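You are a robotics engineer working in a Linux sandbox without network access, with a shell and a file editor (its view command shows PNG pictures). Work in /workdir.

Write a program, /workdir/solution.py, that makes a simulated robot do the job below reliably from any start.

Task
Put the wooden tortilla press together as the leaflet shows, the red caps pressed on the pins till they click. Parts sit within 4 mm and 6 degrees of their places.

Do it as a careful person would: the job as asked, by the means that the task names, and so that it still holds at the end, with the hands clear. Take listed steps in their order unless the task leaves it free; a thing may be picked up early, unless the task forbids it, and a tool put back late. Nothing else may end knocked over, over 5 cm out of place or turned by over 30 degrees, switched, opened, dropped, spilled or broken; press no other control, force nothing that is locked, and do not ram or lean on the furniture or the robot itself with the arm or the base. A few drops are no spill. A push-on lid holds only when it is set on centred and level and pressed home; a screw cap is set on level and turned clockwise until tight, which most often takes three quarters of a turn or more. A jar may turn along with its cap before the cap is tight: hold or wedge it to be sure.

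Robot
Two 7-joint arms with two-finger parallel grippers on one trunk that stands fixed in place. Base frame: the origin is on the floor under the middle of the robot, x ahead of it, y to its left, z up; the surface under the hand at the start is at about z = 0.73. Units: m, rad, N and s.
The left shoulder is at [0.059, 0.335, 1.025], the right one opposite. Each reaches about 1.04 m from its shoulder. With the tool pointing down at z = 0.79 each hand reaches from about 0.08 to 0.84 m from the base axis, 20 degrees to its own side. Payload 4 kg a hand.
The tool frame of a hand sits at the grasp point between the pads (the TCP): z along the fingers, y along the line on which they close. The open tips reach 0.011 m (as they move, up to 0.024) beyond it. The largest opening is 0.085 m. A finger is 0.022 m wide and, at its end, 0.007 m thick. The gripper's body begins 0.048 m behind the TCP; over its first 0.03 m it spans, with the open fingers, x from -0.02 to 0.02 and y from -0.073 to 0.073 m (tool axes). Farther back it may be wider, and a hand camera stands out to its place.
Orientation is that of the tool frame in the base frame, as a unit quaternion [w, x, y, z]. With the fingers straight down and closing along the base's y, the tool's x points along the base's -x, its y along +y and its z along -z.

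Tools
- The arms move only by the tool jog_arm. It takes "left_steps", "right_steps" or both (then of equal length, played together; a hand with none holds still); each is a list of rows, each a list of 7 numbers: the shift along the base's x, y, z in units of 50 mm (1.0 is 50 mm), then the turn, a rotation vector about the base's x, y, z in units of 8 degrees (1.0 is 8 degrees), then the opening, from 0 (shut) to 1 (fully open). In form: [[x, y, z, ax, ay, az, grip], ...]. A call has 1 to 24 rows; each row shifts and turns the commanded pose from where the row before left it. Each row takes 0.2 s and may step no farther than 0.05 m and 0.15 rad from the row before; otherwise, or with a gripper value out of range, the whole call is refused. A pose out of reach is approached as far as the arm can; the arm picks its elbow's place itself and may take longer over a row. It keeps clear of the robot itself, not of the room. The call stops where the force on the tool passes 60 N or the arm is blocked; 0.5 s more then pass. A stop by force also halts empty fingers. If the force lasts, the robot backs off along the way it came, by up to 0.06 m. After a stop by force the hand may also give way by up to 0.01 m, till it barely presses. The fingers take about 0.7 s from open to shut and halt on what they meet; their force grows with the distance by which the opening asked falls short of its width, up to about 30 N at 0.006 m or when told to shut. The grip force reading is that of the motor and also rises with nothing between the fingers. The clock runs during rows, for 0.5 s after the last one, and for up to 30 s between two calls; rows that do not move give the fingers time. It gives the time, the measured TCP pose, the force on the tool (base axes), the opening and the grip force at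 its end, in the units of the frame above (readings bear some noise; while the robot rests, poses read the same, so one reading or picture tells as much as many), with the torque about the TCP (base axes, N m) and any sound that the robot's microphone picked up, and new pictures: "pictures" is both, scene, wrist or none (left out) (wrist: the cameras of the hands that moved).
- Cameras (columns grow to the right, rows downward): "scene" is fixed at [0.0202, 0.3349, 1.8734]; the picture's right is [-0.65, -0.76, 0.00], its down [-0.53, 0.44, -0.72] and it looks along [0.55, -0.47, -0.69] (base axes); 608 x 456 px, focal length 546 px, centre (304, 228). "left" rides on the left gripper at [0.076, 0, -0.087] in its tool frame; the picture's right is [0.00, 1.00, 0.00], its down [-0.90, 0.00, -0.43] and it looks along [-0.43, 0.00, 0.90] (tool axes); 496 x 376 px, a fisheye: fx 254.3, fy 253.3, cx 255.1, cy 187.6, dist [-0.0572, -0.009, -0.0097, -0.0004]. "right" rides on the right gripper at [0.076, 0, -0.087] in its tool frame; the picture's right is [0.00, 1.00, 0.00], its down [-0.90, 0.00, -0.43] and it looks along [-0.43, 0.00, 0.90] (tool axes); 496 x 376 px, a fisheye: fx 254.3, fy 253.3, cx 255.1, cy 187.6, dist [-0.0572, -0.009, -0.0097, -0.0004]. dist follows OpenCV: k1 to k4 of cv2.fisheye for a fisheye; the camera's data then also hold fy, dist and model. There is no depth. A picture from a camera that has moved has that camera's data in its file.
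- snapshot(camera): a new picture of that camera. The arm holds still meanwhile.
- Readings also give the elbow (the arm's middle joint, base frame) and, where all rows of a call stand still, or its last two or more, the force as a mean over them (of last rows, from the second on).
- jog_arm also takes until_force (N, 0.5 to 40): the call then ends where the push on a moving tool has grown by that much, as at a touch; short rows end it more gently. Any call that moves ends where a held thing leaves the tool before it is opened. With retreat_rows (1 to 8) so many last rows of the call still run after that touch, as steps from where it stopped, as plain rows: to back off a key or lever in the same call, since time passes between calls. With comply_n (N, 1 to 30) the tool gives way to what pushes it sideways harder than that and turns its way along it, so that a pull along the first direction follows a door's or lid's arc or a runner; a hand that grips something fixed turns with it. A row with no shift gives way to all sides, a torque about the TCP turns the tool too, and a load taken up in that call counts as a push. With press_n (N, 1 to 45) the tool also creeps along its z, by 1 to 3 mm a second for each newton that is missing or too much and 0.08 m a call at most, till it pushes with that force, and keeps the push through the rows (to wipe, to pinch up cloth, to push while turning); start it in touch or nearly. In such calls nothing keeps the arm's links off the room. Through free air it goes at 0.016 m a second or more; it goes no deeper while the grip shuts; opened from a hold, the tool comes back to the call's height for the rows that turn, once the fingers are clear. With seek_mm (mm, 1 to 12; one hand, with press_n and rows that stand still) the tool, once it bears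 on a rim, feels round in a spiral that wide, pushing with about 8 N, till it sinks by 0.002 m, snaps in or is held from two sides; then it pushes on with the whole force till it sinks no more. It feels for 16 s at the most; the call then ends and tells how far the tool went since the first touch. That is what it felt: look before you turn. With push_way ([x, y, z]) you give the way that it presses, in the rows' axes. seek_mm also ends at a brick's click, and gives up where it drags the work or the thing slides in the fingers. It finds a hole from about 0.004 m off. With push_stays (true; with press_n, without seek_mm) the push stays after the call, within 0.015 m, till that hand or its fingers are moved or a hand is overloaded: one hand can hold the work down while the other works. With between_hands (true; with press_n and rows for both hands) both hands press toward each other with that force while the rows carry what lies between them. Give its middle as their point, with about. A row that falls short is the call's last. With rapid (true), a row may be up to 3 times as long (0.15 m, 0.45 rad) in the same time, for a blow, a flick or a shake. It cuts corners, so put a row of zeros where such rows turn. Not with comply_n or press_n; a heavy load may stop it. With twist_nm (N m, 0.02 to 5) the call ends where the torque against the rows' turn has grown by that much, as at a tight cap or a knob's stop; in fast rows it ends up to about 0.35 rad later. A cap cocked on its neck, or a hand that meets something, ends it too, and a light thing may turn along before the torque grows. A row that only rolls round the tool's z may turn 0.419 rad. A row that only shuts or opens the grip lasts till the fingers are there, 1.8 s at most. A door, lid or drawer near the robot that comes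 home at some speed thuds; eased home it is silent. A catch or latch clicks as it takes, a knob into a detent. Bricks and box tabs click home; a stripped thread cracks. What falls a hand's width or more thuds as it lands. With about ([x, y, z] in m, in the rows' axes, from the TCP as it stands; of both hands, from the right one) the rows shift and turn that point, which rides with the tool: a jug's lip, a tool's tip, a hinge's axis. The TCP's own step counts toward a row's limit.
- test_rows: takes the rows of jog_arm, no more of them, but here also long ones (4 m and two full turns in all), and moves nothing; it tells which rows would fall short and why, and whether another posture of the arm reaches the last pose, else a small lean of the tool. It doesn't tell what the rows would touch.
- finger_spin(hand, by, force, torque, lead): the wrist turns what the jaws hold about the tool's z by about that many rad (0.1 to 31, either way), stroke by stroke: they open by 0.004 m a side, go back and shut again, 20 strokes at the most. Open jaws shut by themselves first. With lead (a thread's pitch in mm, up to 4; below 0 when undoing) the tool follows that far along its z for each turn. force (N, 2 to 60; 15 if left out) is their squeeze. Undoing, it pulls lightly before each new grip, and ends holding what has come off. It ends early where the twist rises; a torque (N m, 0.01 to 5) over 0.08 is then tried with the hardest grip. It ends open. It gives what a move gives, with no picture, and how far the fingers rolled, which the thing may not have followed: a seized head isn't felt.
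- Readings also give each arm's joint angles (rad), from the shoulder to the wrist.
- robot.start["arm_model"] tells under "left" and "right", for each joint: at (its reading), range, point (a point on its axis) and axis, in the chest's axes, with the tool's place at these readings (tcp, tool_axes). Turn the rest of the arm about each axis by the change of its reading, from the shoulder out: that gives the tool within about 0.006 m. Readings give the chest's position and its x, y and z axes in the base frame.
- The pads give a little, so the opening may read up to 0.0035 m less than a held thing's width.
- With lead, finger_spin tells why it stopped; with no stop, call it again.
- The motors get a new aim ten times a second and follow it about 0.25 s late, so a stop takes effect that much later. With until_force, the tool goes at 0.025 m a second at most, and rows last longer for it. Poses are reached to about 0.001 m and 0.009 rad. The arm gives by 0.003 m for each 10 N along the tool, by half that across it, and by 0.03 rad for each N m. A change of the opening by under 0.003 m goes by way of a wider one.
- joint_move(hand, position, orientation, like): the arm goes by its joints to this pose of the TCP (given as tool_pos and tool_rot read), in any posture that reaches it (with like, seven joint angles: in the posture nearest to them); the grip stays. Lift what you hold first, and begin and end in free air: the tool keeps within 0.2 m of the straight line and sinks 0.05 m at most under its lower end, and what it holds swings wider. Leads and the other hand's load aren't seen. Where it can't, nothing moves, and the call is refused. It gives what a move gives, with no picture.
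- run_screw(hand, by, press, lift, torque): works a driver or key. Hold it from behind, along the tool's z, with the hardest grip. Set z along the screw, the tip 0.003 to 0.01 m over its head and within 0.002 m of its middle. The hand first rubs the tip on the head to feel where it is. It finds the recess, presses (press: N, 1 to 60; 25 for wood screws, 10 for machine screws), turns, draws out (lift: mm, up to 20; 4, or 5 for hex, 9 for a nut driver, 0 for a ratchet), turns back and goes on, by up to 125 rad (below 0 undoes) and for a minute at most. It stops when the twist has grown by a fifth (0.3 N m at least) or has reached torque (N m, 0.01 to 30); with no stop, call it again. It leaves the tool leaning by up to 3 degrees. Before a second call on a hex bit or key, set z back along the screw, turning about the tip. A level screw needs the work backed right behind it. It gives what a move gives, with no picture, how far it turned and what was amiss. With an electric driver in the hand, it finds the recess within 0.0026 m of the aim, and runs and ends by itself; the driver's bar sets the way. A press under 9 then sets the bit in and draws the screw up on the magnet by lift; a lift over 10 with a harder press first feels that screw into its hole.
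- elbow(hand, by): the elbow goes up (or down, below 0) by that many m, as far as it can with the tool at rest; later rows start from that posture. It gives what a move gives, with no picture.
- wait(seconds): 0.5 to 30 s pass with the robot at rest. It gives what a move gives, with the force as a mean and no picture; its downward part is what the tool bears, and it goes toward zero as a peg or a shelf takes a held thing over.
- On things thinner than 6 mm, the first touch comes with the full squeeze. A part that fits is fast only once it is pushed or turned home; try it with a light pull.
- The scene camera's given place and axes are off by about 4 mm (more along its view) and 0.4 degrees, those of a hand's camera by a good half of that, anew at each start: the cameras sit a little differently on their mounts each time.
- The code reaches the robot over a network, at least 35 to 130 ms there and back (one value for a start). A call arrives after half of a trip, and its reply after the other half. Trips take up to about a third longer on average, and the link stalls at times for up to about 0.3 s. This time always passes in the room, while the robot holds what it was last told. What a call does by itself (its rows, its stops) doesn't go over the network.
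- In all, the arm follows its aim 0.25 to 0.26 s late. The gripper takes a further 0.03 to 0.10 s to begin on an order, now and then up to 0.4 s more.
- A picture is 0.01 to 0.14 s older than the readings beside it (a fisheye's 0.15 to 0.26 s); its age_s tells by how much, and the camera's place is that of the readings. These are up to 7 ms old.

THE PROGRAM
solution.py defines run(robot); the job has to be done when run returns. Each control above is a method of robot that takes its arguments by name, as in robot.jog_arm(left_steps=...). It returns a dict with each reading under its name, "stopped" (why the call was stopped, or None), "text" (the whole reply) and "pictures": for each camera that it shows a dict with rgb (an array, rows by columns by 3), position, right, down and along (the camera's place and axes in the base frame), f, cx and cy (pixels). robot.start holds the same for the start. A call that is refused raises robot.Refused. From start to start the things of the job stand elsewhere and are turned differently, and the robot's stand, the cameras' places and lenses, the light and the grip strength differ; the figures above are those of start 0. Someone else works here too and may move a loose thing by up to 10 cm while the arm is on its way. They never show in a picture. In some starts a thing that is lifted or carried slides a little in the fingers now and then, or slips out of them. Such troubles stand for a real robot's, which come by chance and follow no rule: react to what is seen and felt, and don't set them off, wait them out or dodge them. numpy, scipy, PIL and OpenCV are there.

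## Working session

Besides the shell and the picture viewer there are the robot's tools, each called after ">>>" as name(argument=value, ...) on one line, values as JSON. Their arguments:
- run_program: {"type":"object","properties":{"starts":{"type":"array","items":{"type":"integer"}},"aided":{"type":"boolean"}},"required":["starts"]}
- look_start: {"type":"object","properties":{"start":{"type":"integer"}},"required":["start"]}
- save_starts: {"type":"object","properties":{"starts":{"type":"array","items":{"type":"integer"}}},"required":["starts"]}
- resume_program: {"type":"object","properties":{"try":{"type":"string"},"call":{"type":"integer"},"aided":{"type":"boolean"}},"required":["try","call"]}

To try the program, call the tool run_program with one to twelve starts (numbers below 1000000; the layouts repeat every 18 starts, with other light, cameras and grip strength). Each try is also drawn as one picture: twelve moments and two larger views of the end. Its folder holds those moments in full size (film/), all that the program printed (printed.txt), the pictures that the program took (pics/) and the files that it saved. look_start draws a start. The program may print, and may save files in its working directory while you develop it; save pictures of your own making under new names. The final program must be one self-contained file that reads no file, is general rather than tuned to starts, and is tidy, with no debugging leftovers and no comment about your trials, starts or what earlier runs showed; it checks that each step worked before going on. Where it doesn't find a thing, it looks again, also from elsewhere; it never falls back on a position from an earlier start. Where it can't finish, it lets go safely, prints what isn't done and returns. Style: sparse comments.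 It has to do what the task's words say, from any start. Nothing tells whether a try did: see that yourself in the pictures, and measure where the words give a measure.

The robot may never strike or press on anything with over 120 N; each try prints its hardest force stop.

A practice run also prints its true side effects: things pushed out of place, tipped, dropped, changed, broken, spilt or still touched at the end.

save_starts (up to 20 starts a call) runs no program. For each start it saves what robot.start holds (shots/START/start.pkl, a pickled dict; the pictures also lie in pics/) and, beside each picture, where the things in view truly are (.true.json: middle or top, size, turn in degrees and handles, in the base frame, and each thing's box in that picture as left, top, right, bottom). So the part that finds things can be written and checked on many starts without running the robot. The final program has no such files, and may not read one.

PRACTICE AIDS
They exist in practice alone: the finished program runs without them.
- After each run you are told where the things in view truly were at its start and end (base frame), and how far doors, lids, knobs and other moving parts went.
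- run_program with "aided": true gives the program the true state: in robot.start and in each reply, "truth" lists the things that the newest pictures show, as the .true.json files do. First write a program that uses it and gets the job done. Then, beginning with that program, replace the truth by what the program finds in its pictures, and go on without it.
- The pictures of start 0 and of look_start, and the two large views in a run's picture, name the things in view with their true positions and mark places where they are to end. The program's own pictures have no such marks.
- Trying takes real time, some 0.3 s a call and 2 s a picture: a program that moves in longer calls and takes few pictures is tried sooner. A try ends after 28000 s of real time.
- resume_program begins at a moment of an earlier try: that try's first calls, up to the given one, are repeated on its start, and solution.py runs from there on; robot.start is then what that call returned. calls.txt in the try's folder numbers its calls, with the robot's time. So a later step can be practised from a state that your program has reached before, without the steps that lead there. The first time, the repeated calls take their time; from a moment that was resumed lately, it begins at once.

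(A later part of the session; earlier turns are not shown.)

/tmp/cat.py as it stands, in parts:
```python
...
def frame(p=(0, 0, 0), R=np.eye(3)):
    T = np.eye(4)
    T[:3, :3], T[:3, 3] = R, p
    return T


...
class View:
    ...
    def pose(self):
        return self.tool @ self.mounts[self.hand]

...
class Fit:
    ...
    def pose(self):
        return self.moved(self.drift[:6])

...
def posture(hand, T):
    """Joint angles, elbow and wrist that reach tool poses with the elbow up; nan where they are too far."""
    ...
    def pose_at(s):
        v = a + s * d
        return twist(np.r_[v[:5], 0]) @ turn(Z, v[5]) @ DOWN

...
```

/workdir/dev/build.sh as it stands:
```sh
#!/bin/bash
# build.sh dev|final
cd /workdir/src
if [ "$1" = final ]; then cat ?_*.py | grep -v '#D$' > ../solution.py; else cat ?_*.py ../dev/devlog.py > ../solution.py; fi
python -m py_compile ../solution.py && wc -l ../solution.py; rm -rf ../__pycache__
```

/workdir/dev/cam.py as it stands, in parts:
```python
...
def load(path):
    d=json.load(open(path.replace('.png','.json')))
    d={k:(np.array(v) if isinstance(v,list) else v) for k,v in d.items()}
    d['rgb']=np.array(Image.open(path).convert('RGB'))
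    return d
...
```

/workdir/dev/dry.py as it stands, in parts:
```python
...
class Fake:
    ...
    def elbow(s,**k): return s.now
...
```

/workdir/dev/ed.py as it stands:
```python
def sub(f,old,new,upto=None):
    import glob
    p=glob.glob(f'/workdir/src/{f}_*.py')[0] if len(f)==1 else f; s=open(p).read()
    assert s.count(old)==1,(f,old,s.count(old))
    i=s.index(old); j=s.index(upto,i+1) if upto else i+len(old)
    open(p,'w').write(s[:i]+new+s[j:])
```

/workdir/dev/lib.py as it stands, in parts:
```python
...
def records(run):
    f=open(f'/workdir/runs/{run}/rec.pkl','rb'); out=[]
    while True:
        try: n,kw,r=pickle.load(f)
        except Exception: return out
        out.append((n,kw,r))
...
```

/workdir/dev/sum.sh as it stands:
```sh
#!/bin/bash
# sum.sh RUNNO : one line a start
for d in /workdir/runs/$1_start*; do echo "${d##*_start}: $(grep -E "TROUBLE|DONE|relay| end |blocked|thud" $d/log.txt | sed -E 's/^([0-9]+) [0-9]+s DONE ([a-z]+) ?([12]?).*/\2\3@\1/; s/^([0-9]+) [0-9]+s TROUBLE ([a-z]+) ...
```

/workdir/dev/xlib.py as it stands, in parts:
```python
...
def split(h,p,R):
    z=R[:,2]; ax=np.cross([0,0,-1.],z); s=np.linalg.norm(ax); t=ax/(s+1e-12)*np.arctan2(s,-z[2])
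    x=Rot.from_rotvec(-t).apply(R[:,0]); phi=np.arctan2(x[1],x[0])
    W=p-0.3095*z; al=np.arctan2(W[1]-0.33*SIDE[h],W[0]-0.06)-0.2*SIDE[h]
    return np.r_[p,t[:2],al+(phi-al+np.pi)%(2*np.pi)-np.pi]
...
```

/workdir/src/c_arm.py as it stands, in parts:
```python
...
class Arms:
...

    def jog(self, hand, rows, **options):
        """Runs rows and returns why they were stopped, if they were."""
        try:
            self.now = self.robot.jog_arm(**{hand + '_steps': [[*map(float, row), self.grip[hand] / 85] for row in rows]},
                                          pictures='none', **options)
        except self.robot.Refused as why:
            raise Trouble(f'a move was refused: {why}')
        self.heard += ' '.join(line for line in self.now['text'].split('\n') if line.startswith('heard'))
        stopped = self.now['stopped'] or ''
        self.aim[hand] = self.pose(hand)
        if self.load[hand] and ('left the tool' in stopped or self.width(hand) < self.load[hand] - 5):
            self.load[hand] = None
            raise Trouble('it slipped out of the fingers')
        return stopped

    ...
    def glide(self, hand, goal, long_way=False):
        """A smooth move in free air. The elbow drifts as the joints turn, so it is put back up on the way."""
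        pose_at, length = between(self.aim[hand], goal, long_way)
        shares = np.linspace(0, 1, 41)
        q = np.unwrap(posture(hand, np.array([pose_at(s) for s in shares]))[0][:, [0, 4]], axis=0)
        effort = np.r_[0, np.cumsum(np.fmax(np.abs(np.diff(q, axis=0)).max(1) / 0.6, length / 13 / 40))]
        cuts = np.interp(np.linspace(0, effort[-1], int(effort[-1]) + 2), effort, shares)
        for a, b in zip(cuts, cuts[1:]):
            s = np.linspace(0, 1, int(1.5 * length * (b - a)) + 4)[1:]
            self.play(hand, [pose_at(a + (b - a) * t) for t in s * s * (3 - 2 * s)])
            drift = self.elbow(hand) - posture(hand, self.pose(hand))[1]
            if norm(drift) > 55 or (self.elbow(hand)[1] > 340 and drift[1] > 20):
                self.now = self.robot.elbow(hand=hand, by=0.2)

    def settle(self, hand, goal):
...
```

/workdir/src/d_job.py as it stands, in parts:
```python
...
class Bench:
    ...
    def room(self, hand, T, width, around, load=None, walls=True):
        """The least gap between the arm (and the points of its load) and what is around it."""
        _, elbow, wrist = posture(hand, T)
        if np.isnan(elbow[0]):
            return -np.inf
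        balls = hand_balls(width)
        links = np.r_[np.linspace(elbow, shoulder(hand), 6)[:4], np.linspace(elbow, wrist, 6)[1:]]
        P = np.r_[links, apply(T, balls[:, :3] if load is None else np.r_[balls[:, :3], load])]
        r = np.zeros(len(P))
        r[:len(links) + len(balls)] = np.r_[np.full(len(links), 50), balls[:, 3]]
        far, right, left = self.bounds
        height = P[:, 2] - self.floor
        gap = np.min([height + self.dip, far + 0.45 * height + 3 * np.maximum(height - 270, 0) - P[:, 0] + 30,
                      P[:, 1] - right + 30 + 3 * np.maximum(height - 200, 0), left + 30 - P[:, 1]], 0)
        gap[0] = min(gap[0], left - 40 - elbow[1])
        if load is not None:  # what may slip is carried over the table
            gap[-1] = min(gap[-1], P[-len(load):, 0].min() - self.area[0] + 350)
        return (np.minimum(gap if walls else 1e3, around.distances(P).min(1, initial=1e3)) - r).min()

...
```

```bash
cd /workdir; cat dev/q1.py | head -20; python dev/q1.py 031_start211 96 116 e | cut -c1-170; python - <<'E'
import pickle
print(pickle.load(open('/workdir/runs/031_start211/state_lever.pkl','rb'))[0]['bounds'])
E
```

```text
exec(open('/workdir/dev/lib.py').read()); load(globals(),'f')
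run=sys.argv[1]; R=records(run)
for i in range(int(sys.argv[2]),int(sys.argv[3])+1):
    n,kw,r=R[i]
    if 'left_tool_pos' not in r: print(i,n,kw); continue
    h='left' if 'left_steps' in kw or kw.get('hand')=='left' else 'right'
    if n=='snapshot': print(i,n,kw); continue
    w,x,y,z=r[h+'_tool_rot']; T=frame(1e3*np.array(r[h+'_tool_pos']),Rotation.from_quat([x,y,z,w]).as_matrix())
    o={k:v for k,v in kw.items() if 'steps' not in k and k not in('pictures','push_way','hand')}
    s=f"{i} {r['time']:.0f} {n[:5]} {h[0]} {len(kw.get(h+'_steps',[]))} {o or ''} {untwist(T@DOWN).round(1).tolist()} w{r[h+'_grip_width']*1e3:.1f} F{r[h+'_wrist_force']}"
    if len(sys.argv)>4: s+=f" e{(1e3*np.array(r[h+'_elbow'])).round().tolist()} m{posture(h,T)[1].round().tolist()} q{np.round(r[h+'_joint angles'],1).tolist()}"
    print(s,(r['stopped'] or '')[:60])
96 564 jog_a l 3  [638.7, 252.3, 782.1, 2.6, 0.2, 9.4] w24.3 F[0.4, -0.2, 1.2] e[391.0, 271.0, 1277.0] m[392.0, 278.0, 1279.0] q[0.2, 0.9, 0.1, 1.3, -0.0, 0.9, -0.3] 
97 566 jog_a l 3  [638.1, 252.1, 801.5, 2.6, 0.2, 9.4] w24.3 F[-0.1, -1.1, -1.3] e[384.0, 269.0, 1290.0] m[384.0, 279.0, 1288.0] q[0.2, 0.9, 0.1, 1.3, -0.0, 1.0, -0.3] 
98 568 jog_a l 8  [600.4, 231.0, 801.5, -22.5, 2.1, 6.0] w24.3 F[0.3, 0.5, -1.4] e[376.0, 391.0, 1299.0] m[376.0, 341.0, 1302.0] q[-0.2, 0.9, -0.2, 1.5, -0.3, 0.9, 0.1] 
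99 569 elbow l 0 {'by': 0.2} [600.7, 231.2, 801.7, -22.4, 2.0, 5.9] w24.3 F[-0.2, -0.5, -0.7] e[376.0, 391.0, 1299.0] m[376.0, 341.0, 1303.0] q[-0.2, 0.9, -0.2, 1.5, -0.3
100 572 jog_a l 11  [553.4, 194.8, 810.3, -53.0, 1.1, -1.3] w24.3 F[-0.3, 0.1, -0.8] e[368.0, 524.0, 1230.0] m[399.0, 406.0, 1263.0] q[-0.5, 1.1, -0.6, 1.6, -0.5, 0.9, 0.
101 574 jog_a l 4  [549.4, 185.3, 813.3, -55.9, 0.6, -2.6] w24.3 F[-0.2, 0.3, -1.8] e[374.0, 525.0, 1226.0] m[402.0, 407.0, 1257.0] q[-0.5, 1.1, -0.5, 1.6, -0.6, 0.9, 0.7
102 578 jog_a r 18  [592.5, -20.8, 968.3, 10.8, 18.6, -118.6] w0.0 F[-0.5, -0.6, 0.8] e[321.0, -252.0, 1346.0] m[311.0, -229.0, 1347.0] q[0.3, 0.7, -0.1, 1.1, -0.2, 1.2, 
103 snapshot {'camera': 'right'}
104 583 jog_a r 20  [568.6, 31.3, 969.0, 4.9, -4.6, -45.1] w0.0 F[-0.1, -0.4, -0.8] e[316.0, -199.0, 1331.0] m[287.0, -165.0, 1338.0] q[0.5, 0.8, -0.3, 1.0, 0.2, 1.3, -1.
105 588 jog_a r 20  [545.7, 83.3, 968.5, -15.7, -9.3, 29.8] w0.0 F[-0.2, -0.1, 0.2] e[311.0, -116.0, 1286.0] m[272.0, -86.0, 1294.0] q[0.7, 0.9, -0.4, 0.8, 0.6, 1.6, -0.5
106 snapshot {'camera': 'right'}
107 591 jog_a r 9  [582.8, 48.7, 919.4, -18.2, -4.9, 59.4] w0.0 F[0.1, 0.4, -0.1] e[344.0, -142.0, 1269.0] m[296.0, -98.0, 1285.0] q[0.6, 1.0, -0.5, 0.9, 0.7, 1.4, 0.0] 
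108 592 elbow r 0 {'by': 0.2} [582.5, 48.4, 919.3, -18.3, -4.9, 59.3] w0.0 F[-0.7, 0.1, 0.7] e[298.0, -100.0, 1283.0] m[296.0, -98.0, 1285.0] q[0.8, 0.9, 0.0, 0.9, 0.3, 1
109 snapshot {'camera': 'right'}
110 596 jog_a r 14  [589.4, 38.0, 920.8, 1.7, -6.7, 14.7] w0.0 F[-0.5, 0.3, -0.7] e[311.0, -156.0, 1315.0] m[309.0, -152.0, 1314.0] q[0.6, 0.8, 0.0, 1.0, 0.0, 1.2, -0.4] 
111 599 jog_a r 13  [596.4, 27.2, 921.5, 17.5, 4.8, -29.4] w0.0 F[0.5, 0.5, -0.1] e[329.0, -200.0, 1318.0] m[330.0, -198.0, 1319.0] q[0.5, 0.8, 0.0, 1.1, -0.3, 1.1, -0.8]
112 snapshot {'camera': 'right'}
113 602 jog_a l 8  [540.7, 177.9, 807.9, -55.3, -1.8, 3.3] w24.2 F[0.2, -0.4, -2.0] e[365.0, 527.0, 1239.0] m[395.0, 404.0, 1269.0] q[-0.6, 1.0, -0.5, 1.7, -0.8, 0.8, 0.8
114 605 jog_a l 11  [532.7, 170.7, 805.7, -54.8, -3.8, 7.0] w24.2 F[-0.6, 0.6, -2.3] e[363.0, 522.0, 1248.0] m[390.0, 399.0, 1277.0] q[-0.6, 1.0, -0.5, 1.8, -0.9, 0.7, 0.
115 607 jog_a r 7  [572.5, 53.9, 942.3, 5.2, -5.3, -16.7] w0.0 F[0.3, 0.3, 0.1] e[291.0, -144.0, 1325.0] m[296.0, -153.0, 1325.0] q[0.7, 0.8, 0.1, 1.0, -0.1, 1.2, -0.9] 
116 609 jog_a r 8  [545.7, 84.4, 967.4, -12.9, -12.7, -0.5] w0.0 F[0.1, -0.4, -0.5] e[260.0, -73.0, 1291.0] m[274.0, -83.0, 1291.0] q[0.9, 0.9, 0.2, 0.8, 0.2, 1.5, -0.8] 
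[ 799.05228465 -459.31363028  592.24807215]
```

```bash
cd /workdir; cat > dev/el2.py <<'E'
exec(open('/workdir/dev/lib.py').read()); load(globals(),'f')
import os
A=[]
for d in sorted(glob.glob('/workdir/runs/01[6-9]_start*')):
    if not os.path.exists(d+'/rec.pkl'): continue
    run=d.split('/')[-1]; left=pickle.load(open(d+'/state_lid.pkl','rb'))[0]['bounds'][2]; rows=[]
    for i,(n,kw,r) in enumerate(records(run)):
        if n=='jog_arm' and 'left_steps' in kw:
            w,x,y,z=r['left_tool_rot']; T=frame(1e3*np.array(r['left_tool_pos']),Rotation.from_quat([x,y,z,w]).as_matrix())
            rows.append((posture('left',T)[1][1],1e3*r['left_elbow'][1],left,i))
    rows=np.array(rows); A.append(rows); k=np.argmax(rows[:,1])
    if left-rows[k,1]<170: print(run,'left %.0f'%left,'max actual %.0f (model %.0f) call %d'%(rows[k,1],rows[k,0],rows[k,3]),'max model %.0f'%np.nanmax(rows[:,0]))
A=np.concatenate(A)
for a in range(240,480,30):
    m=(A[:,0]>=a)&(A[:,0]<a+30)
    if m.any(): print(a,m.sum(),'drift 50/95/max',np.percentile(A[m,1]-A[m,0],[50,95,100]).round())
E
python dev/el2.py; grep -l "blocked" runs/0*/log.txt
```

```text
016_start0 left 485 max actual 379 (model 325) call 294 max model 360
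016_start1 left 602 max actual 451 (model 339) call 304 max model 385
016_start12 left 552 max actual 502 (model 501) call 251 max model 501
016_start3 left 615 max actual 476 (model 312) call 223 max model 413
016_start6 left 567 max actual 432 (model 374) call 77 max model 473
016_start7 left 580 max actual 465 (model 386) call 33 max model 386
016_start8 left 527 max actual 395 (model 335) call 224 max model 385
016_start9 left 491 max actual 436 (model 346) call 38 max model 362
017_start109 left 602 max actual 443 (model 459) call 361 max model 459
017_start115 left 581 max actual 474 (model 386) call 34 max model 386
017_start123 left 621 max actual 461 (model 409) call 355 max model 438
017_start125 left 524 max actual 387 (model 324) call 270 max model 392
017_start49 left 595 max actual 454 (model 411) call 138 max model 449
017_start66 left 553 max actual 418 (model 396) call 78 max model 397
017_start9 left 490 max actual 393 (model 362) call 149 max model 362
018_start109 left 603 max actual 448 (model 385) call 86 max model 396
018_start123 left 621 max actual 485 (model 511) call 259 max model 511
018_start124 left 570 max actual 452 (model 372) call 39 max model 373
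018_start125 left 523 max actual 401 (model 276) call 274 max model 325
018_start48 left 553 max actual 391 (model 362) call 79 max model 362
018_start66 left 553 max actual 435 (model 406) call 204 max model 406
018_start9 left 491 max actual 379 (model 322) call 39 max model 327
019_start202 left 657 max actual 488 (model 428) call 150 max model 428
019_start205 left 580 max actual 457 (model 388) call 34 max model 388
019_start206 left 528 max actual 398 (model 324) call 12 max model 384
019_start207 left 490 max actual 386 (model 322) call 38 max model 325
240 587 drift 50/95/max [ -4.  52. 122.]
270 655 drift 50/95/max [ -7.  47. 125.]
300 805 drift 50/95/max [ 10.  57. 185.]
330 359 drift 50/95/max [ -9.  48. 117.]
360 184 drift 50/95/max [ -4.  63. 103.]
390 104 drift 50/95/max [-18.  34.  67.]
420 63 drift 50/95/max [ 8. 56. 79.]
450 9 drift 50/95/max [-15.  -1.   1.]
runs/015_start0/log.txt
runs/031_start211/log.txt
```

```bash
cd /workdir; cat > /tmp/e.py <<'E'
exec(open('/workdir/dev/ed.py').read())
sub('d', "        gap[0] = min(gap[0], left - 40 - elbow[1])\n", "        gap[0] = min(gap[0], left - 40 - elbow[1] - 1.2 * max(elbow[1] - 330, 0))  # the elbow tends to drift outward\n")
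sub('c', """        q = np.unwrap(posture(hand, np.array([pose_at(s) for s in shares]))[0][:, [0, 4]], axis=0)
        effort = np.r_[0, np.cumsum(np.fmax(np.abs(np.diff(q, axis=0)).max(1) / 0.6, length / 13 / 40))]
""", """        q, elbows, _ = posture(hand, np.array([pose_at(s) for s in shares]))
        turning = np.abs(np.diff(np.unwrap(q[:, [0, 4]], axis=0), axis=0)).max(1) / 0.6
        outward = np.diff(np.maximum(elbows[:, 1], 270)) / 35
        effort = np.r_[0, np.cumsum(np.fmax(np.fmax(turning, outward), length / 13 / 40))]
""")
sub('c', """        self.aim[hand] = self.pose(hand)
        if self.load""", """        if 'blocked' in stopped:
            self.raise_elbow(hand)
        self.aim[hand] = self.pose(hand)
        if self.load""")
sub('c', """                self.now = self.robot.elbow(hand=hand, by=0.2)
""", """                self.raise_elbow(hand)
""")
sub('c', """    def jog(self, hand, rows, **options):""", """    def raise_elbow(self, hand):
        with suppress(self.robot.Refused):
            self.now = self.robot.elbow(hand=hand, by=0.2)

    def jog(self, hand, rows, **options):""")
E
python /tmp/e.py; cat dev/dry.py | cut -c1-220
```

```text
# kinematic dry run with perfect knowledge: finds routing and planning dead ends
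exec(open('/workdir/dev/lib.py').read()); load(globals(),'f')
from types import SimpleNamespace as NS
LOG=[]
def log(tag,*a):
    if tag in('TROUBLE','relay') and len(LOG)<24: LOG.append(f"{tag} {a[0]} {a[1] if tag=='TROUBLE' else ''}")
    if tag=='TROUBLE':
        import traceback; LOG.append('/'.join(f.name for f in traceback.extract_tb(a[1].__traceback__)[1:])+str([untwist(job.arms.pose(h)@DOWN).round().tolist() for h in SIDE]))
    if tag=='DONE': LOG.append(f"{a[0]}@{job.arms.now['time']:.0f}")
class Fake:
    class Refused(Exception): pass
    def __init__(s,st):
        s.start=st; s.now=dict(st); s.n=0; s.T={}; s.grip={}; s.worst=np.zeros(7)
        for h in SIDE:
            w,x,y,z=st[h+'_tool_rot']; s.T[h]=frame(1e3*np.array(st[h+'_tool_pos']),Rotation.from_quat([x,y,z,w]).as_matrix())
    def jog_arm(s,pictures=None,until_force=None,**kw):
        s.n+=1; t=0.7
        for h in SIDE:
            for r in kw.get(h+'_steps',[]):
                r=np.array(r); assert len(kw[h+'_steps'])<=24
                if norm(r[:3])>1 or np.radians(8*norm(r[3:6]))>.15: raise s.Refused(f'row {r}')
                s.T[h]=frame(s.T[h][:3,3]+50*r[:3],twist(np.r_[0,0,0,8*r[3:6]])[:3,:3]@s.T[h][:3,:3]); t+=max(.2,2*norm(r[:3])*bool(until_force))
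                q,e,w=posture(h,s.T[h]); s.worst=np.fmax(s.worst,np.abs(q))
                if np.isnan(q[0]): LOG.append('UNREACH')
                s.now[h+'_grip_width']=(r[6]*85 if r[6] else s.grip.get(h,0))/1e3
                x,y,z,w=Rotation.from_matrix(s.T[h][:3,:3]).as_quat()
                s.now.update({h+'_tool_pos':s.T[h][:3,3]/1e3,h+'_tool_rot':[w,x,y,z],h+'_joint angles':q*SIDE[h],h+'_elbow':e/1e3})
        s.now=dict(s.now,time=s.now['time']+t,stopped=None,text='heard: snap'); return s.now
    def elbow(s,**k): return s.now
class Dry(Assembly):
    def fit(s,name,views,T=None,flat=False):
        s.follow(); return NS(pose=s.at[name],count=99,edges=1,worst=1,colour=1,score=1.4,each=[1],model=model_of(name))
    def measure(s,least=0,at_seat=True):
        s.follow(); n=s.held; k=kind_of(n); m=model_of(n)
        if least or (LOG and LOG[-1].startswith('<')): return
        P=apply(s.at[n],m.filling[np.argsort(norm(m.filling-ENTRY[k][2],axis=1))[:20]]); eye=apply(s.arms.pose(OTHER[s.holder]),CAMERA[:3,3]); w=eye-P.mean(0); y=s.arms.pose(s.holder)[:3,1]
        LOG.append(f"<{norm(w):.0f} {angle(w*np.sign(w@y),y):.0f} {(s.parts(n)+s.arms.shape(s.holder)).hides(P,eye).mean():.1f}{'' if at_seat else ' SHOW'}>")
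    def grip(s,hand,tool,opening,width,*a): s.arms.robot.grip[hand]=width; super().grip(hand,tool,opening,width,*a)
    def lay_down(s,spot=None):
        n=s.held; super().lay_down(spot); s.at[n]=shift(0,0,12)@s.at[n]
    def let_go(s,hand,opening):
        n=s.held; s.arms.robot.grip[hand]=0; super().let_go(hand,opening)
        if 'pin' not in n and s.misfit(n)[1]<3: s.at[n]=s.seat(n)
def mouth_first(T,v): return T
Arms.view=lambda s,h,p=None: NS(eye=apply(s.pose(h),CAMERA[:3,3]),hand=h)
def setup(s,move=None):
    st,tr=shot(s); A=Dry(Fake(st)); n={}
    for k,T in sorted(tr,key=lambda t:-t[1][0,3]):
        if k in RESTS: n[k]=n.get(k,0)+1; A.rests.append((k,T)); k=f'{k} {n[k]}'
        A.at[k]=T; A.allow(k)
    A.floor=742.
    M=np.array([A.middle(k) for k in A.at]); A.area=(np.median(M[:,0]),M[:,1].min(),M[:,1].max())
    return A
if __name__=='__main__':
  for s in map(int,sys.argv[1:]):
    job=setup(s); LOG.clear(); t0=time.time()
    for n in STEPS:
        if n not in job.at: LOG.append(n+' missing'); job.at[n]=job.seat(n)
    try:
        [job.circle(h,a) for h in SIDE for a in -SIDE[h]*np.array([160,80,0,-80])]; LOG.append(f"survey@{job.arms.now['time']:.0f}")
        job.assemble()
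    except Trouble as e: LOG.append(f'GAVE UP {e}')
    job.finish()
    print(s,f'cpu {time.time()-t0:.0f} calls {job.arms.robot.n}',job.arms.robot.worst.round(2)[[1,3,5,6]],' '.join(LOG)[:700],flush=True)
```

```bash
cd /workdir; export OMP_NUM_THREADS=1; (python dev/dry.py 0 1 2 3 4 5 6 7 8 > /tmp/a1 2>&1 & python dev/dry.py 9 10 11 12 13 14 15 16 17 > /tmp/a2 2>&1; wait); cat /tmp/a1 /tmp/a2 | sed -E 's/<[^>]*SHOW>/SHOW/g; s/<[^>]*> //g; s/ @/@/' | cut -c1-330
```

```text
Traceback (most recent call last):
  File "/workdir/dev/dry.py", line 61, in <module>
    job.assemble()
    ~~~~~~~~~~~~^^
  File "/tmp/cat.py", line 1713, in assemble
    elif self.attempt(name):
         ~~~~~~~~~~~~^^^^^^
  File "/tmp/cat.py", line 1669, in attempt
    self.locate(name)
    ~~~~~~~~~~~^^^^^^
  File "/tmp/cat.py", line 1090, in locate
    if name in self.at and self.confirm(name):
                           ~~~~~~~~~~~~^^^^^^
  File "/tmp/cat.py", line 1075, in confirm
    fit = self.among_lookalikes(name, self.fit(name, views))
  File "/tmp/cat.py", line 1016, in among_lookalikes
    rivals = [] if name in self.joined else [self.fit(name, fit.views, fit.pose@ S) for S in LOOKALIKES.get(name, ())]
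                                                            ^^^^^^^^^
AttributeError: 'types.SimpleNamespace' object has no attribute 'views'
Traceback (most recent call last):
  File "/workdir/dev/dry.py", line 61, in <module>
    job.assemble()
    ~~~~~~~~~~~~^^
  File "/tmp/cat.py", line 1713, in assemble
    elif self.attempt(name):
         ~~~~~~~~~~~~^^^^^^
  File "/tmp/cat.py", line 1669, in attempt
    self.locate(name)
    ~~~~~~~~~~~^^^^^^
  File "/tmp/cat.py", line 1090, in locate
    if name in self.at and self.confirm(name):
                           ~~~~~~~~~~~~^^^^^^
  File "/tmp/cat.py", line 1075, in confirm
    fit = self.among_lookalikes(name, self.fit(name, views))
  File "/tmp/cat.py", line 1016, in among_lookalikes
    rivals = [] if name in self.joined else [self.fit(name, fit.views, fit.pose@ S) for S in LOOKALIKES.get(name, ())]
                                                            ^^^^^^^^^
AttributeError: 'types.SimpleNamespace' object has no attribute 'views'
```

```bash
cd /workdir; sed -i 's/return NS(pose=s.at\[name\],/return NS(views=views,pose=s.at[name],/; s/^        job.assemble()/        job.assemble(); job.square_lid()/' dev/dry.py; cat > dev/dryall.sh <<'E'
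cd /workdir; export OMP_NUM_THREADS=1; (python dev/dry.py 0 1 2 3 4 5 6 7 8 > /tmp/a1 2>&1 & python dev/dry.py 9 10 11 12 13 14 15 16 17 > /tmp/a2 2>&1; wait); cat /tmp/a1 /tmp/a2 | sed -E 's/<[^>]*SHOW>/SHOW/g; s/<[^>]*> //g; s/ @/@/' | cut -c1-330
E
bash dev/dryall.sh
```

```text
0 cpu 18 calls 197 [1.26 2.14 1.64 2.92] survey@55 lid@101 pin 1@173 cap 1@236 saddle@282 lever@337 pin 2@396 cap 2@477
1 cpu 24 calls 220 [1.19 2.35 1.75 2.92] survey@47 lid@105 pin 1@189 cap 1@271 saddle@351 lever@416 pin 2@490 cap 2@568
2 cpu 30 calls 211 [1.14 2.29 1.78 2.74] survey@45 lid@96 pin 1@176 cap 1@245 saddle@317 lever@369 pin 2@429 cap 2@513
3 cpu 24 calls 215 [1.23 2.15 1.62 2.89] survey@47 lid@103 pin 1@211 cap 1@276 saddle@330 lever@404 pin 2@469 cap 2@542
4 cpu 20 calls 214 [1.29 2.3  1.85 2.83] survey@77 lid@134 pin 1@193 cap 1@257 saddle@318 lever@369 pin 2@433 cap 2@517
5 cpu 26 calls 208 [1.26 2.27 1.8  2.9 ] survey@46 lid@99 pin 1@193 cap 1@275 saddle@325 lever@369 pin 2@429 cap 2@506
6 cpu 22 calls 214 [1.29 2.22 1.81 2.83] survey@47 lid@99 SHOW pin 1@182 cap 1@268 saddle@330 lever@384 pin 2@462 cap 2@539
7 cpu 20 calls 222 [1.31 2.24 1.61 2.98] survey@48 lid@105 pin 1@222 cap 1@289 saddle@332 lever@396 pin 2@465 cap 2@550
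8 cpu 22 calls 230 [1.29 2.09 1.57 2.84] survey@48 relay lid  lid@145 SHOW pin 1@223 cap 1@289 saddle@347 lever@416 pin 2@478 cap 2@566
9 cpu 15 calls 211 [1.29 2.05 1.56 2.96] survey@65 lid@118 SHOW pin 1@181 cap 1@262 saddle@317 lever@369 pin 2@424 cap 2@503
10 cpu 22 calls 210 [1.17 2.22 1.76 3.09] survey@44 lid@110 pin 1@200 cap 1@272 saddle@338 lever@393 pin 2@457 cap 2@530
11 cpu 23 calls 240 [1.32 2.14 1.63 3.  ] survey@45 lid@105 pin 1@202 cap 1@282 saddle@341 lever@409 pin 2@502 cap 2@574
12 cpu 17 calls 203 [1.23 2.27 1.66 2.89] survey@46 lid@106 pin 1@170 cap 1@230 saddle@271 lever@343 pin 2@408 cap 2@486
13 cpu 20 calls 216 [1.27 2.17 1.67 2.85] survey@46 lid@92 pin 1@158 cap 1@227 saddle@295 TROUBLE lever the left hand has no clear way attempt/pick/travel[[566.0, 184.0, 827.0, 24.0, -42.0, -144.0], [378.0, -47.0, 927.0, 33.0, 19.0, -58.0]] lever@384 pin 2@454 cap 2@530
14 cpu 49 calls 237 [1.2  2.27 1.77 3.07] survey@52 lid@104 pin 1@202 cap 1@298 saddle@339 lever@409 pin 2@487 cap 2@615
15 cpu 25 calls 207 [1.18 2.26 1.53 3.03] survey@45 lid@104 pin 1@190 cap 1@257 saddle@323 lever@376 pin 2@440 cap 2@520
16 cpu 19 calls 204 [1.3  2.26 1.85 2.89] survey@48 lid@106 pin 1@171 cap 1@239 saddle@293 lever@351 pin 2@412 cap 2@487
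17 cpu 24 calls 205 [1.2  2.5  1.85 2.85] survey@46 lid@105 pin 1@181 cap 1@253 saddle@305 lever@369 pin 2@445 cap 2@526
```

```bash
cd /workdir; dev/build.sh dev; cp -r src dev/old/src_032
```

```text
1866 ../solution.py
```

>>> run_program(starts=[212,213,214,215,216,217,227,229,231,233,225,223], aided=true)

```text
start 212: the program ran to its end; ended at 867 s after 406 calls; force stops 0; side effects: none; picture: runs/032_start212/film.png
truly, at the start (base frame, m): wooden press base middle [0.549, 0.125, 0.797], turned 99.0 degrees; wooden press lid middle [0.556, 0.457, 0.765], turned 93.0 degrees; iron saddle middle [0.48, 0.297, 0.752], turned 48.0 degrees; dark press lever middle [0.574, -0.027, 0.756], turned -90.0 degrees; hinge pin middle [0.701, -0.103, 0.762], turned -5.0 degrees; hinge pin middle [0.641, -0.103, 0.762], turned -5.0 degrees; red pin cap middle [0.57, -0.101, 0.762], turned 0.0 degrees; red pin cap middle [0.51, -0.101, 0.762], turned 0.0 degrees; white prep board middle [0.617, 0.159, 0.746], turned -90.0 degrees; dial middle [0.54, -0.51, 0.948], turned to 0.0 degrees (shut 0.0, open 355.0); kitchen timer middle [0.54, -0.51, 0.917], turned -100.0 degrees
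truly, at the end (base frame, m): wooden press base middle [0.549, 0.125, 0.797], turned 99.0 degrees; wooden press lid middle [0.524, 0.121, 0.793], turned 99.0 degrees; iron saddle middle [0.536, 0.123, 0.814], turned 98.0 degrees; dark press lever middle [0.548, 0.125, 0.836], turned 99.0 degrees; hinge pin middle [0.664, 0.139, 0.836], turned 9.0 degrees; red pin cap middle [0.43, 0.151, 0.787], turned -173.0 degrees; red pin cap middle [0.656, 0.186, 0.836], turned -171.0 degrees; dial middle [0.54, -0.51, 0.948], turned to 0.0 degrees (shut 0.0, open 355.0); kitchen timer middle [0.54, -0.51, 0.917], turned -100.0 degrees
truly, parts that move: dial turns from 0 (shut) to 355 (open) degrees: 0 at the start, 0 to 0 on the way, 0 at the end

start 213: the program ran to its end; ended at 889 s after 437 calls; force stops 0; side effects: none; picture: runs/032_start213/film.png
truly, at the start (base frame, m): wooden press base middle [0.664, 0.127, 0.797], turned -91.0 degrees; wooden press lid middle [0.605, 0.42, 0.765], turned 104.0 degrees; iron saddle middle [0.671, 0.276, 0.752], turned -80.0 degrees; dark press lever middle [0.698, -0.022, 0.762], turned -93.0 degrees; hinge pin middle [0.746, -0.136, 0.762], turned -6.0 degrees; hinge pin middle [0.686, -0.135, 0.762], turned -6.0 degrees; red pin cap middle [0.615, -0.132, 0.762], turned -1.0 degrees; red pin cap middle [0.555, -0.132, 0.762], turned -1.0 degrees; white prep board middle [0.664, 0.127, 0.746], turned -91.0 degrees; dial middle [0.59, -0.56, 0.948], turned to 0.0 degrees (shut 0.0, open 355.0)
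truly, at the end (base frame, m): wooden press base middle [0.664, 0.127, 0.797], turned -91.0 degrees; wooden press lid middle [0.691, 0.126, 0.793], turned -91.0 degrees; iron saddle middle [0.68, 0.127, 0.814], turned -91.0 degrees; dark press lever middle [0.666, 0.127, 0.836], turned -90.0 degrees; hinge pin middle [0.779, 0.129, 0.787], turned 179.0 degrees; hinge pin middle [0.549, 0.132, 0.836], turned -1.0 degrees; red pin cap middle [0.779, 0.082, 0.787], turned -1.0 degrees; red pin cap middle [0.549, 0.085, 0.836], turned -1.0 degrees; dial middle [0.59, -0.56, 0.948], turned to 0.0 degrees (shut 0.0, open 355.0); kitchen timer middle [0.59, -0.56, 0.917], turned -100.0 degrees
truly, parts that move: dial turns from 0 (shut) to 355 (open) degrees: 0 at the start, 0 to 0 on the way, 0 at the end

start 214: the program ran to its end; ended at 608 s after 319 calls; force stops 0; side effects: none; picture: runs/032_start214/film.png
truly, at the start (base frame, m): wooden press base middle [0.664, 0.022, 0.797], turned -91.0 degrees; wooden press lid middle [0.621, 0.34, 0.765], turned -148.0 degrees; iron saddle middle [0.53, 0.169, 0.752], turned -173.0 degrees; dark press lever middle [0.494, -0.151, 0.754], turned 70.0 degrees; hinge pin middle [0.743, -0.242, 0.762], turned -7.0 degrees; hinge pin middle [0.683, -0.241, 0.762], turned -7.0 degrees; red pin cap middle [0.613, -0.237, 0.762], turned -1.0 degrees; red pin cap middle [0.553, -0.236, 0.762], turned -1.0 degrees; white prep board middle [0.664, 0.022, 0.746], turned -91.0 degrees
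truly, at the end (base frame, m): wooden press base middle [0.664, 0.022, 0.797], turned -91.0 degrees; wooden press lid middle [0.691, 0.021, 0.793], turned -91.0 degrees; iron saddle middle [0.679, 0.021, 0.814], turned 88.0 degrees; dark press lever middle [0.666, 0.022, 0.836], turned -91.0 degrees; hinge pin middle [0.549, 0.028, 0.836], turned 179.0 degrees; hinge pin middle [0.779, 0.023, 0.787], turned -1.0 degrees; red pin cap middle [0.778, -0.024, 0.787], turned -1.0 degrees; red pin cap middle [0.548, -0.019, 0.836], turned -1.0 degrees
truly, parts that move: dial turns from 0 (shut) to 355 (open) degrees: 0 at the start, 0 to 0 on the way, 0 at the end

start 215: the program ran to its end; ended at 649 s after 329 calls; force stops 0; side effects: none; picture: runs/032_start215/film.png
truly, at the start (base frame, m): wooden press base middle [0.601, 0.075, 0.797], turned -93.0 degrees; wooden press lid middle [0.511, 0.32, 0.765], turned -18.0 degrees; iron saddle middle [0.67, 0.198, 0.752], turned -60.0 degrees; dark press lever middle [0.596, -0.07, 0.762], turned -93.0 degrees; hinge pin middle [0.673, -0.191, 0.762], turned -8.0 degrees; hinge pin middle [0.613, -0.188, 0.762], turned -8.0 degrees; red pin cap middle [0.542, -0.182, 0.762], turned -3.0 degrees; red pin cap middle [0.482, -0.179, 0.762], turned -3.0 degrees; white prep board middle [0.601, 0.075, 0.746], turned -93.0 degrees; dial middle [0.54, -0.61, 0.948], turned to 0.0 degrees (shut 0.0, open 355.0); kitchen timer middle [0.54, -0.61, 0.917], turned -100.0 degrees
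truly, at the end (base frame, m): wooden press base middle [0.601, 0.075, 0.797], turned -93.0 degrees; wooden press lid middle [0.628, 0.073, 0.793], turned -93.0 degrees; iron saddle middle [0.616, 0.074, 0.814], turned -93.0 degrees; dark press lever middle [0.603, 0.076, 0.836], turned -92.0 degrees; hinge pin middle [0.716, 0.073, 0.787], turned 177.0 degrees; hinge pin middle [0.486, 0.085, 0.836], turned -3.0 degrees; red pin cap middle [0.714, 0.025, 0.787], turned -3.0 degrees; red pin cap middle [0.484, 0.037, 0.836], turned -3.0 degrees; dial middle [0.54, -0.61, 0.948], turned to 0.0 degrees (shut 0.0, open 355.0); kitchen timer middle [0.54, -0.61, 0.917], turned -100.0 degrees
truly, parts that move: dial turns from 0 (shut) to 355 (open) degrees: 0 at the start, 0 to 0 on the way, 0 at the end

start 216: the program ran to its end; ended at 578 s after 302 calls; force stops 0; side effects: none; picture: runs/032_start216/film.png
truly, at the start (base frame, m): wooden press base middle [0.666, -0.024, 0.797], turned -81.0 degrees; wooden press lid middle [0.753, 0.265, 0.765], turned -121.0 degrees; iron saddle middle [0.69, 0.115, 0.752], turned -90.0 degrees; dark press lever middle [0.722, -0.17, 0.762], turned -90.0 degrees; hinge pin middle [0.805, -0.287, 0.762], turned -5.0 degrees; hinge pin middle [0.745, -0.287, 0.762], turned -5.0 degrees; red pin cap middle [0.674, -0.285, 0.762], turned 0.0 degrees; red pin cap middle [0.614, -0.285, 0.762], turned 0.0 degrees; white prep board middle [0.72, -0.025, 0.746], turned -90.0 degrees
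truly, at the end (base frame, m): wooden press base middle [0.666, -0.024, 0.797], turned -81.0 degrees; wooden press lid middle [0.693, -0.02, 0.793], turned -81.0 degrees; iron saddle middle [0.681, -0.022, 0.814], turned -81.0 degrees; dark press lever middle [0.668, -0.024, 0.836], turned -81.0 degrees; hinge pin middle [0.552, -0.038, 0.836], turned -171.0 degrees; hinge pin middle [0.779, -0.002, 0.787], turned 8.0 degrees; red pin cap middle [0.559, -0.085, 0.836], turned 9.0 degrees; red pin cap middle [0.787, -0.049, 0.787], turned 9.0 degrees
truly, parts that move: dial turns from 0 (shut) to 355 (open) degrees: 0 at the start, 0 to 0 on the way, 0 at the end

start 217: the program ran to its end; ended at 748 s after 352 calls; force stops 0; side effects: none; picture: runs/032_start217/film.png
truly, at the start (base frame, m): wooden press base middle [0.491, 0.09, 0.796], turned 2.0 degrees; wooden press lid middle [0.53, 0.411, 0.765], turned 38.0 degrees; iron saddle middle [0.641, 0.2, 0.752], turned 119.0 degrees; dark press lever middle [0.617, -0.096, 0.762], turned -89.0 degrees; hinge pin middle [0.703, -0.211, 0.762], turned -4.0 degrees; hinge pin middle [0.643, -0.212, 0.762], turned -4.0 degrees; red pin cap middle [0.572, -0.212, 0.762], turned 1.0 degrees; red pin cap middle [0.512, -0.213, 0.762], turned 1.0 degrees; white prep board middle [0.612, 0.049, 0.746], turned -89.0 degrees; dial middle [0.54, -0.66, 0.948], turned to 0.0 degrees (shut 0.0, open 355.0); kitchen timer middle [0.54, -0.66, 0.917], turned -100.0 degrees
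truly, at the end (base frame, m): wooden press base middle [0.49, 0.09, 0.796], turned 2.0 degrees; wooden press lid middle [0.489, 0.116, 0.791], turned 2.0 degrees; iron saddle middle [0.489, 0.105, 0.812], turned -178.0 degrees; dark press lever middle [0.49, 0.091, 0.834], turned 2.0 degrees; hinge pin middle [0.483, 0.204, 0.785], turned -65.0 degrees; hinge pin middle [0.489, -0.026, 0.834], turned -63.0 degrees; red pin cap middle [0.537, -0.024, 0.835], turned 78.0 degrees; red pin cap middle [0.53, 0.206, 0.786], turned 90.0 degrees; dial middle [0.54, -0.66, 0.948], turned to 0.0 degrees (shut 0.0, open 355.0); kitchen timer middle [0.54, -0.66, 0.917], turned -100.0 degrees
truly, parts that move: dial turns from 0 (shut) to 355 (open) degrees: 0 at the start, 0 to 0 on the way, 0 at the end

start 227: the program ran to its end; ended at 693 s after 367 calls; force stops 0; side effects: none; picture: runs/032_start227/film.png
truly, at the start (base frame, m): wooden press base middle [0.718, 0.168, 0.797], turned -91.0 degrees; wooden press lid middle [0.735, 0.504, 0.765], turned 150.0 degrees; iron saddle middle [0.591, 0.303, 0.752], turned -157.0 degrees; dark press lever middle [0.718, 0.023, 0.762], turned -91.0 degrees; hinge pin middle [0.8, -0.095, 0.762], turned -6.0 degrees; hinge pin middle [0.74, -0.094, 0.762], turned -6.0 degrees; red pin cap middle [0.669, -0.091, 0.762], turned -1.0 degrees; red pin cap middle [0.609, -0.091, 0.762], turned -1.0 degrees; dial middle [0.64, -0.51, 0.948], turned to 0.0 degrees (shut 0.0, open 355.0); kitchen timer middle [0.64, -0.51, 0.917], turned -100.0 degrees; white prep board middle [0.718, 0.168, 0.746], turned -91.0 degrees
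truly, at the end (base frame, m): wooden press base middle [0.718, 0.168, 0.797], turned -91.0 degrees; wooden press lid middle [0.745, 0.168, 0.793], turned -91.0 degrees; iron saddle middle [0.733, 0.168, 0.814], turned 89.0 degrees; dark press lever middle [0.72, 0.168, 0.836], turned -90.0 degrees; hinge pin middle [0.603, 0.173, 0.836], turned 179.0 degrees; hinge pin middle [0.833, 0.171, 0.787], turned -1.0 degrees; red pin cap middle [0.603, 0.126, 0.836], turned -1.0 degrees; red pin cap middle [0.833, 0.123, 0.787], turned -1.0 degrees; dial middle [0.64, -0.51, 0.948], turned to 0.0 degrees (shut 0.0, open 355.0); kitchen timer middle [0.64, -0.51, 0.917], turned -100.0 degrees
truly, parts that move: dial turns from 0 (shut) to 355 (open) degrees: 0 at the start, 0 to 0 on the way, 0 at the end

start 229: the program ran to its end; ended at 705 s after 349 calls; force stops 0; side effects: none; picture: runs/032_start229/film.png
truly, at the start (base frame, m): wooden press base middle [0.605, 0.049, 0.797], turned -89.0 degrees; wooden press lid middle [0.594, 0.392, 0.765], turned -25.0 degrees; iron saddle middle [0.471, 0.188, 0.752], turned 140.0 degrees; dark press lever middle [0.608, -0.096, 0.762], turned -89.0 degrees; hinge pin middle [0.693, -0.212, 0.762], turned -5.0 degrees; hinge pin middle [0.633, -0.213, 0.762], turned -5.0 degrees; red pin cap middle [0.562, -0.212, 0.762], turned 1.0 degrees; red pin cap middle [0.502, -0.212, 0.762], turned 1.0 degrees; white prep board middle [0.605, 0.049, 0.746], turned -89.0 degrees
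truly, at the end (base frame, m): wooden press base middle [0.605, 0.049, 0.797], turned -89.0 degrees; wooden press lid middle [0.631, 0.049, 0.793], turned -90.0 degrees; iron saddle middle [0.62, 0.049, 0.814], turned -90.0 degrees; dark press lever middle [0.606, 0.048, 0.836], turned -89.0 degrees; hinge pin middle [0.72, 0.054, 0.787], turned 1.0 degrees; hinge pin middle [0.49, 0.052, 0.836], turned -179.0 degrees; red pin cap middle [0.49, 0.004, 0.836], turned 1.0 degrees; dial middle [0.54, -0.66, 0.948], turned to 0.0 degrees (shut 0.0, open 355.0); kitchen timer middle [0.54, -0.66, 0.917], turned -100.0 degrees
truly, parts that move: dial turns from 0 (shut) to 355 (open) degrees: 0 at the start, 0 to 0 on the way, 0 at the end

start 231: the program ran to its end; ended at 621 s after 322 calls; force stops 0; side effects: none; picture: runs/032_start231/film.png
truly, at the start (base frame, m): wooden press base middle [0.664, 0.127, 0.797], turned -91.0 degrees; wooden press lid middle [0.605, 0.42, 0.765], turned 104.0 degrees; iron saddle middle [0.671, 0.276, 0.752], turned -80.0 degrees; dark press lever middle [0.698, -0.022, 0.762], turned -93.0 degrees; hinge pin middle [0.746, -0.136, 0.762], turned -6.0 degrees; hinge pin middle [0.686, -0.135, 0.762], turned -6.0 degrees; red pin cap middle [0.615, -0.132, 0.762], turned -1.0 degrees; red pin cap middle [0.555, -0.132, 0.762], turned -1.0 degrees; white prep board middle [0.664, 0.127, 0.746], turned -91.0 degrees
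truly, at the end (base frame, m): wooden press base middle [0.664, 0.127, 0.797], turned -91.0 degrees; wooden press lid middle [0.691, 0.126, 0.793], turned -91.0 degrees; iron saddle middle [0.679, 0.125, 0.814], turned -90.0 degrees; dark press lever middle [0.666, 0.126, 0.836], turned -91.0 degrees; hinge pin middle [0.549, 0.132, 0.836], turned 179.0 degrees; hinge pin middle [0.779, 0.13, 0.787], turned 179.0 degrees; red pin cap middle [0.779, 0.082, 0.787], turned -1.0 degrees; red pin cap middle [0.549, 0.085, 0.836], turned -1.0 degrees; dial middle [0.59, -0.56, 0.948], turned to 0.0 degrees (shut 0.0, open 355.0); kitchen timer middle [0.59, -0.56, 0.917], turned -100.0 degrees
truly, parts that move: dial turns from 0 (shut) to 355 (open) degrees: 0 at the start, 0 to 0 on the way, 0 at the end

start 233: the program ran to its end; ended at 636 s after 316 calls; force stops 0; side effects: none; picture: runs/032_start233/film.png
truly, at the start (base frame, m): wooden press base middle [0.601, 0.075, 0.797], turned -93.0 degrees; wooden press lid middle [0.511, 0.32, 0.765], turned -18.0 degrees; iron saddle middle [0.67, 0.198, 0.752], turned -60.0 degrees; dark press lever middle [0.596, -0.07, 0.762], turned -93.0 degrees; hinge pin middle [0.673, -0.191, 0.762], turned -8.0 degrees; hinge pin middle [0.613, -0.188, 0.762], turned -8.0 degrees; red pin cap middle [0.542, -0.182, 0.762], turned -3.0 degrees; red pin cap middle [0.482, -0.179, 0.762], turned -3.0 degrees; white prep board middle [0.601, 0.075, 0.746], turned -93.0 degrees; dial middle [0.54, -0.61, 0.948], turned to 0.0 degrees (shut 0.0, open 355.0); kitchen timer middle [0.54, -0.61, 0.917], turned -100.0 degrees
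truly, at the end (base frame, m): wooden press base middle [0.601, 0.075, 0.797], turned -93.0 degrees; wooden press lid middle [0.628, 0.073, 0.793], turned -93.0 degrees; iron saddle middle [0.617, 0.074, 0.814], turned -93.0 degrees; dark press lever middle [0.603, 0.075, 0.836], turned -93.0 degrees; hinge pin middle [0.717, 0.073, 0.787], turned -3.0 degrees; hinge pin middle [0.487, 0.085, 0.836], turned 177.0 degrees; red pin cap middle [0.714, 0.026, 0.787], turned -3.0 degrees; red pin cap middle [0.484, 0.037, 0.836], turned -3.0 degrees; dial middle [0.54, -0.61, 0.948], turned to 0.0 degrees (shut 0.0, open 355.0); kitchen timer middle [0.54, -0.61, 0.917], turned -100.0 degrees
truly, parts that move: dial turns from 0 (shut) to 355 (open) degrees: 0 at the start, 0 to 0 on the way, 0 at the end

start 225: the program ran to its end; ended at 628 s after 332 calls; force stops 0; side effects: none; picture: runs/032_start225/film.png
truly, at the start (base frame, m): wooden press base middle [0.702, -0.05, 0.797], turned -91.0 degrees; wooden press lid middle [0.701, 0.263, 0.765], turned -132.0 degrees; iron saddle middle [0.752, 0.074, 0.752], turned -81.0 degrees; dark press lever middle [0.702, -0.195, 0.762], turned -91.0 degrees; hinge pin middle [0.784, -0.313, 0.762], turned -6.0 degrees; hinge pin middle [0.724, -0.312, 0.762], turned -6.0 degrees; red pin cap middle [0.653, -0.309, 0.762], turned -1.0 degrees; red pin cap middle [0.593, -0.308, 0.762], turned -1.0 degrees; white prep board middle [0.702, -0.05, 0.746], turned -91.0 degrees
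truly, at the end (base frame, m): wooden press base middle [0.702, -0.05, 0.797], turned -91.0 degrees; wooden press lid middle [0.729, -0.05, 0.793], turned -91.0 degrees; iron saddle middle [0.718, -0.05, 0.814], turned -91.0 degrees; dark press lever middle [0.704, -0.05, 0.836], turned -90.0 degrees; hinge pin middle [0.817, -0.047, 0.787], turned -1.0 degrees; hinge pin middle [0.587, -0.044, 0.836], turned 179.0 degrees; red pin cap middle [0.817, -0.094, 0.787], turned 0.0 degrees; red pin cap middle [0.586, -0.092, 0.836], turned -1.0 degrees
truly, parts that move: dial turns from 0 (shut) to 355 (open) degrees: 0 at the start, 0 to 0 on the way, 0 at the end

start 223: the program ran to its end; ended at 736 s after 362 calls; force stops 0; side effects: none; picture: runs/032_start223/film.png
truly, at the start (base frame, m): wooden press base middle [0.712, 0.03, 0.797], turned -90.0 degrees; wooden press lid middle [0.667, 0.357, 0.765], turned 162.0 degrees; iron saddle middle [0.723, 0.164, 0.752], turned 69.0 degrees; dark press lever middle [0.51, -0.203, 0.744], turned -8.0 degrees; hinge pin middle [0.797, -0.232, 0.762], turned -6.0 degrees; hinge pin middle [0.737, -0.232, 0.762], turned -6.0 degrees; red pin cap middle [0.666, -0.23, 0.762], turned 0.0 degrees; red pin cap middle [0.606, -0.23, 0.762], turned 0.0 degrees; white prep board middle [0.712, 0.03, 0.746], turned -90.0 degrees
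truly, at the end (base frame, m): wooden press base middle [0.712, 0.03, 0.797], turned -90.0 degrees; wooden press lid middle [0.74, 0.03, 0.793], turned -90.0 degrees; iron saddle middle [0.728, 0.03, 0.814], turned 90.0 degrees; dark press lever middle [0.714, 0.03, 0.836], turned -90.0 degrees; hinge pin middle [0.597, 0.034, 0.836], turned 180.0 degrees; hinge pin middle [0.827, 0.034, 0.787], turned -179.0 degrees; red pin cap middle [0.827, -0.014, 0.787], turned 0.0 degrees; red pin cap middle [0.597, -0.013, 0.836], turned 0.0 degrees
truly, parts that move: dial turns from 0 (shut) to 355 (open) degrees: 0 at the start, 0 to 0 on the way, 0 at the end
```

```bash
cd /workdir; dev/sum.sh 032; grep -h "lid off" runs/032_*/log.txt | awk '{printf "%s ", $NF}'; echo; cat runs/032_*/printed.txt | head; grep -c snap runs/032_*/log.txt | tr '\n' ' ' | sed 's/runs\/032_start//g; s/\/log.txt//g'
```

```text
212: lid@65 pin1@117 cap1@166 saddle@196 [217 lever moved] lever@289 pin2@340 cap2@394 END 867s 
213: lid@62 pin1@114 cap1@154 [171 saddle moved] saddle@231 lever@271 306 618s ! jog_arm stopped in row 13 (left hand): arm was blocked (arm [307 right arm was held up: stopped in row 13 (left hand): arm was blo] [307 no camera can get a view] pin2@385 cap2@427 END 889s 
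214: lid@65 pin1@105 cap1@152 saddle@182 lever@218 pin2@262 cap2@308 END 608s 
215: lid@54 pin1@107 cap1@146 saddle@178 lever@233 pin2@278 cap2@318 END 649s 
216: lid@57 pin1@102 cap1@137 saddle@164 lever@203 pin2@249 cap2@291 END 578s 
217: lid@65 pin1@133 cap1@172 saddle@212 lever@251 pin2@300 cap2@340 END 748s 
223: lid@60 pin1@134 cap1@174 saddle@204 lever@251 pin2@297 cap2@351 END 736s 
225: lid@60 pin1@118 cap1@163 saddle@200 lever@232 pin2@274 cap2@320 END 628s 
227: lid@67 pin1@143 cap1@180 saddle@219 lever@258 pin2@316 cap2@357 END 693s 
229: lid@64 pin1@110 cap1@144 saddle@174 [189 lever moved] lever@236 pin2@287 cap2@336 END 705s 
231: lid@64 pin1@114 cap1@155 saddle@190 lever@225 pin2@272 cap2@312 END 621s 
233: lid@55 pin1@100 cap1@144 saddle@178 lever@218 pin2@267 cap2@305 END 636s 
0.6 -0.1 -0.8 -1.0 -0.2 0.4 -0.2 -0.2 1.1 -0.1 -1.2 -0.7 
212:2 213:2 214:2 215:2 216:2 217:2 223:2 225:2 227:2 229:2 231:2 233:2 
```

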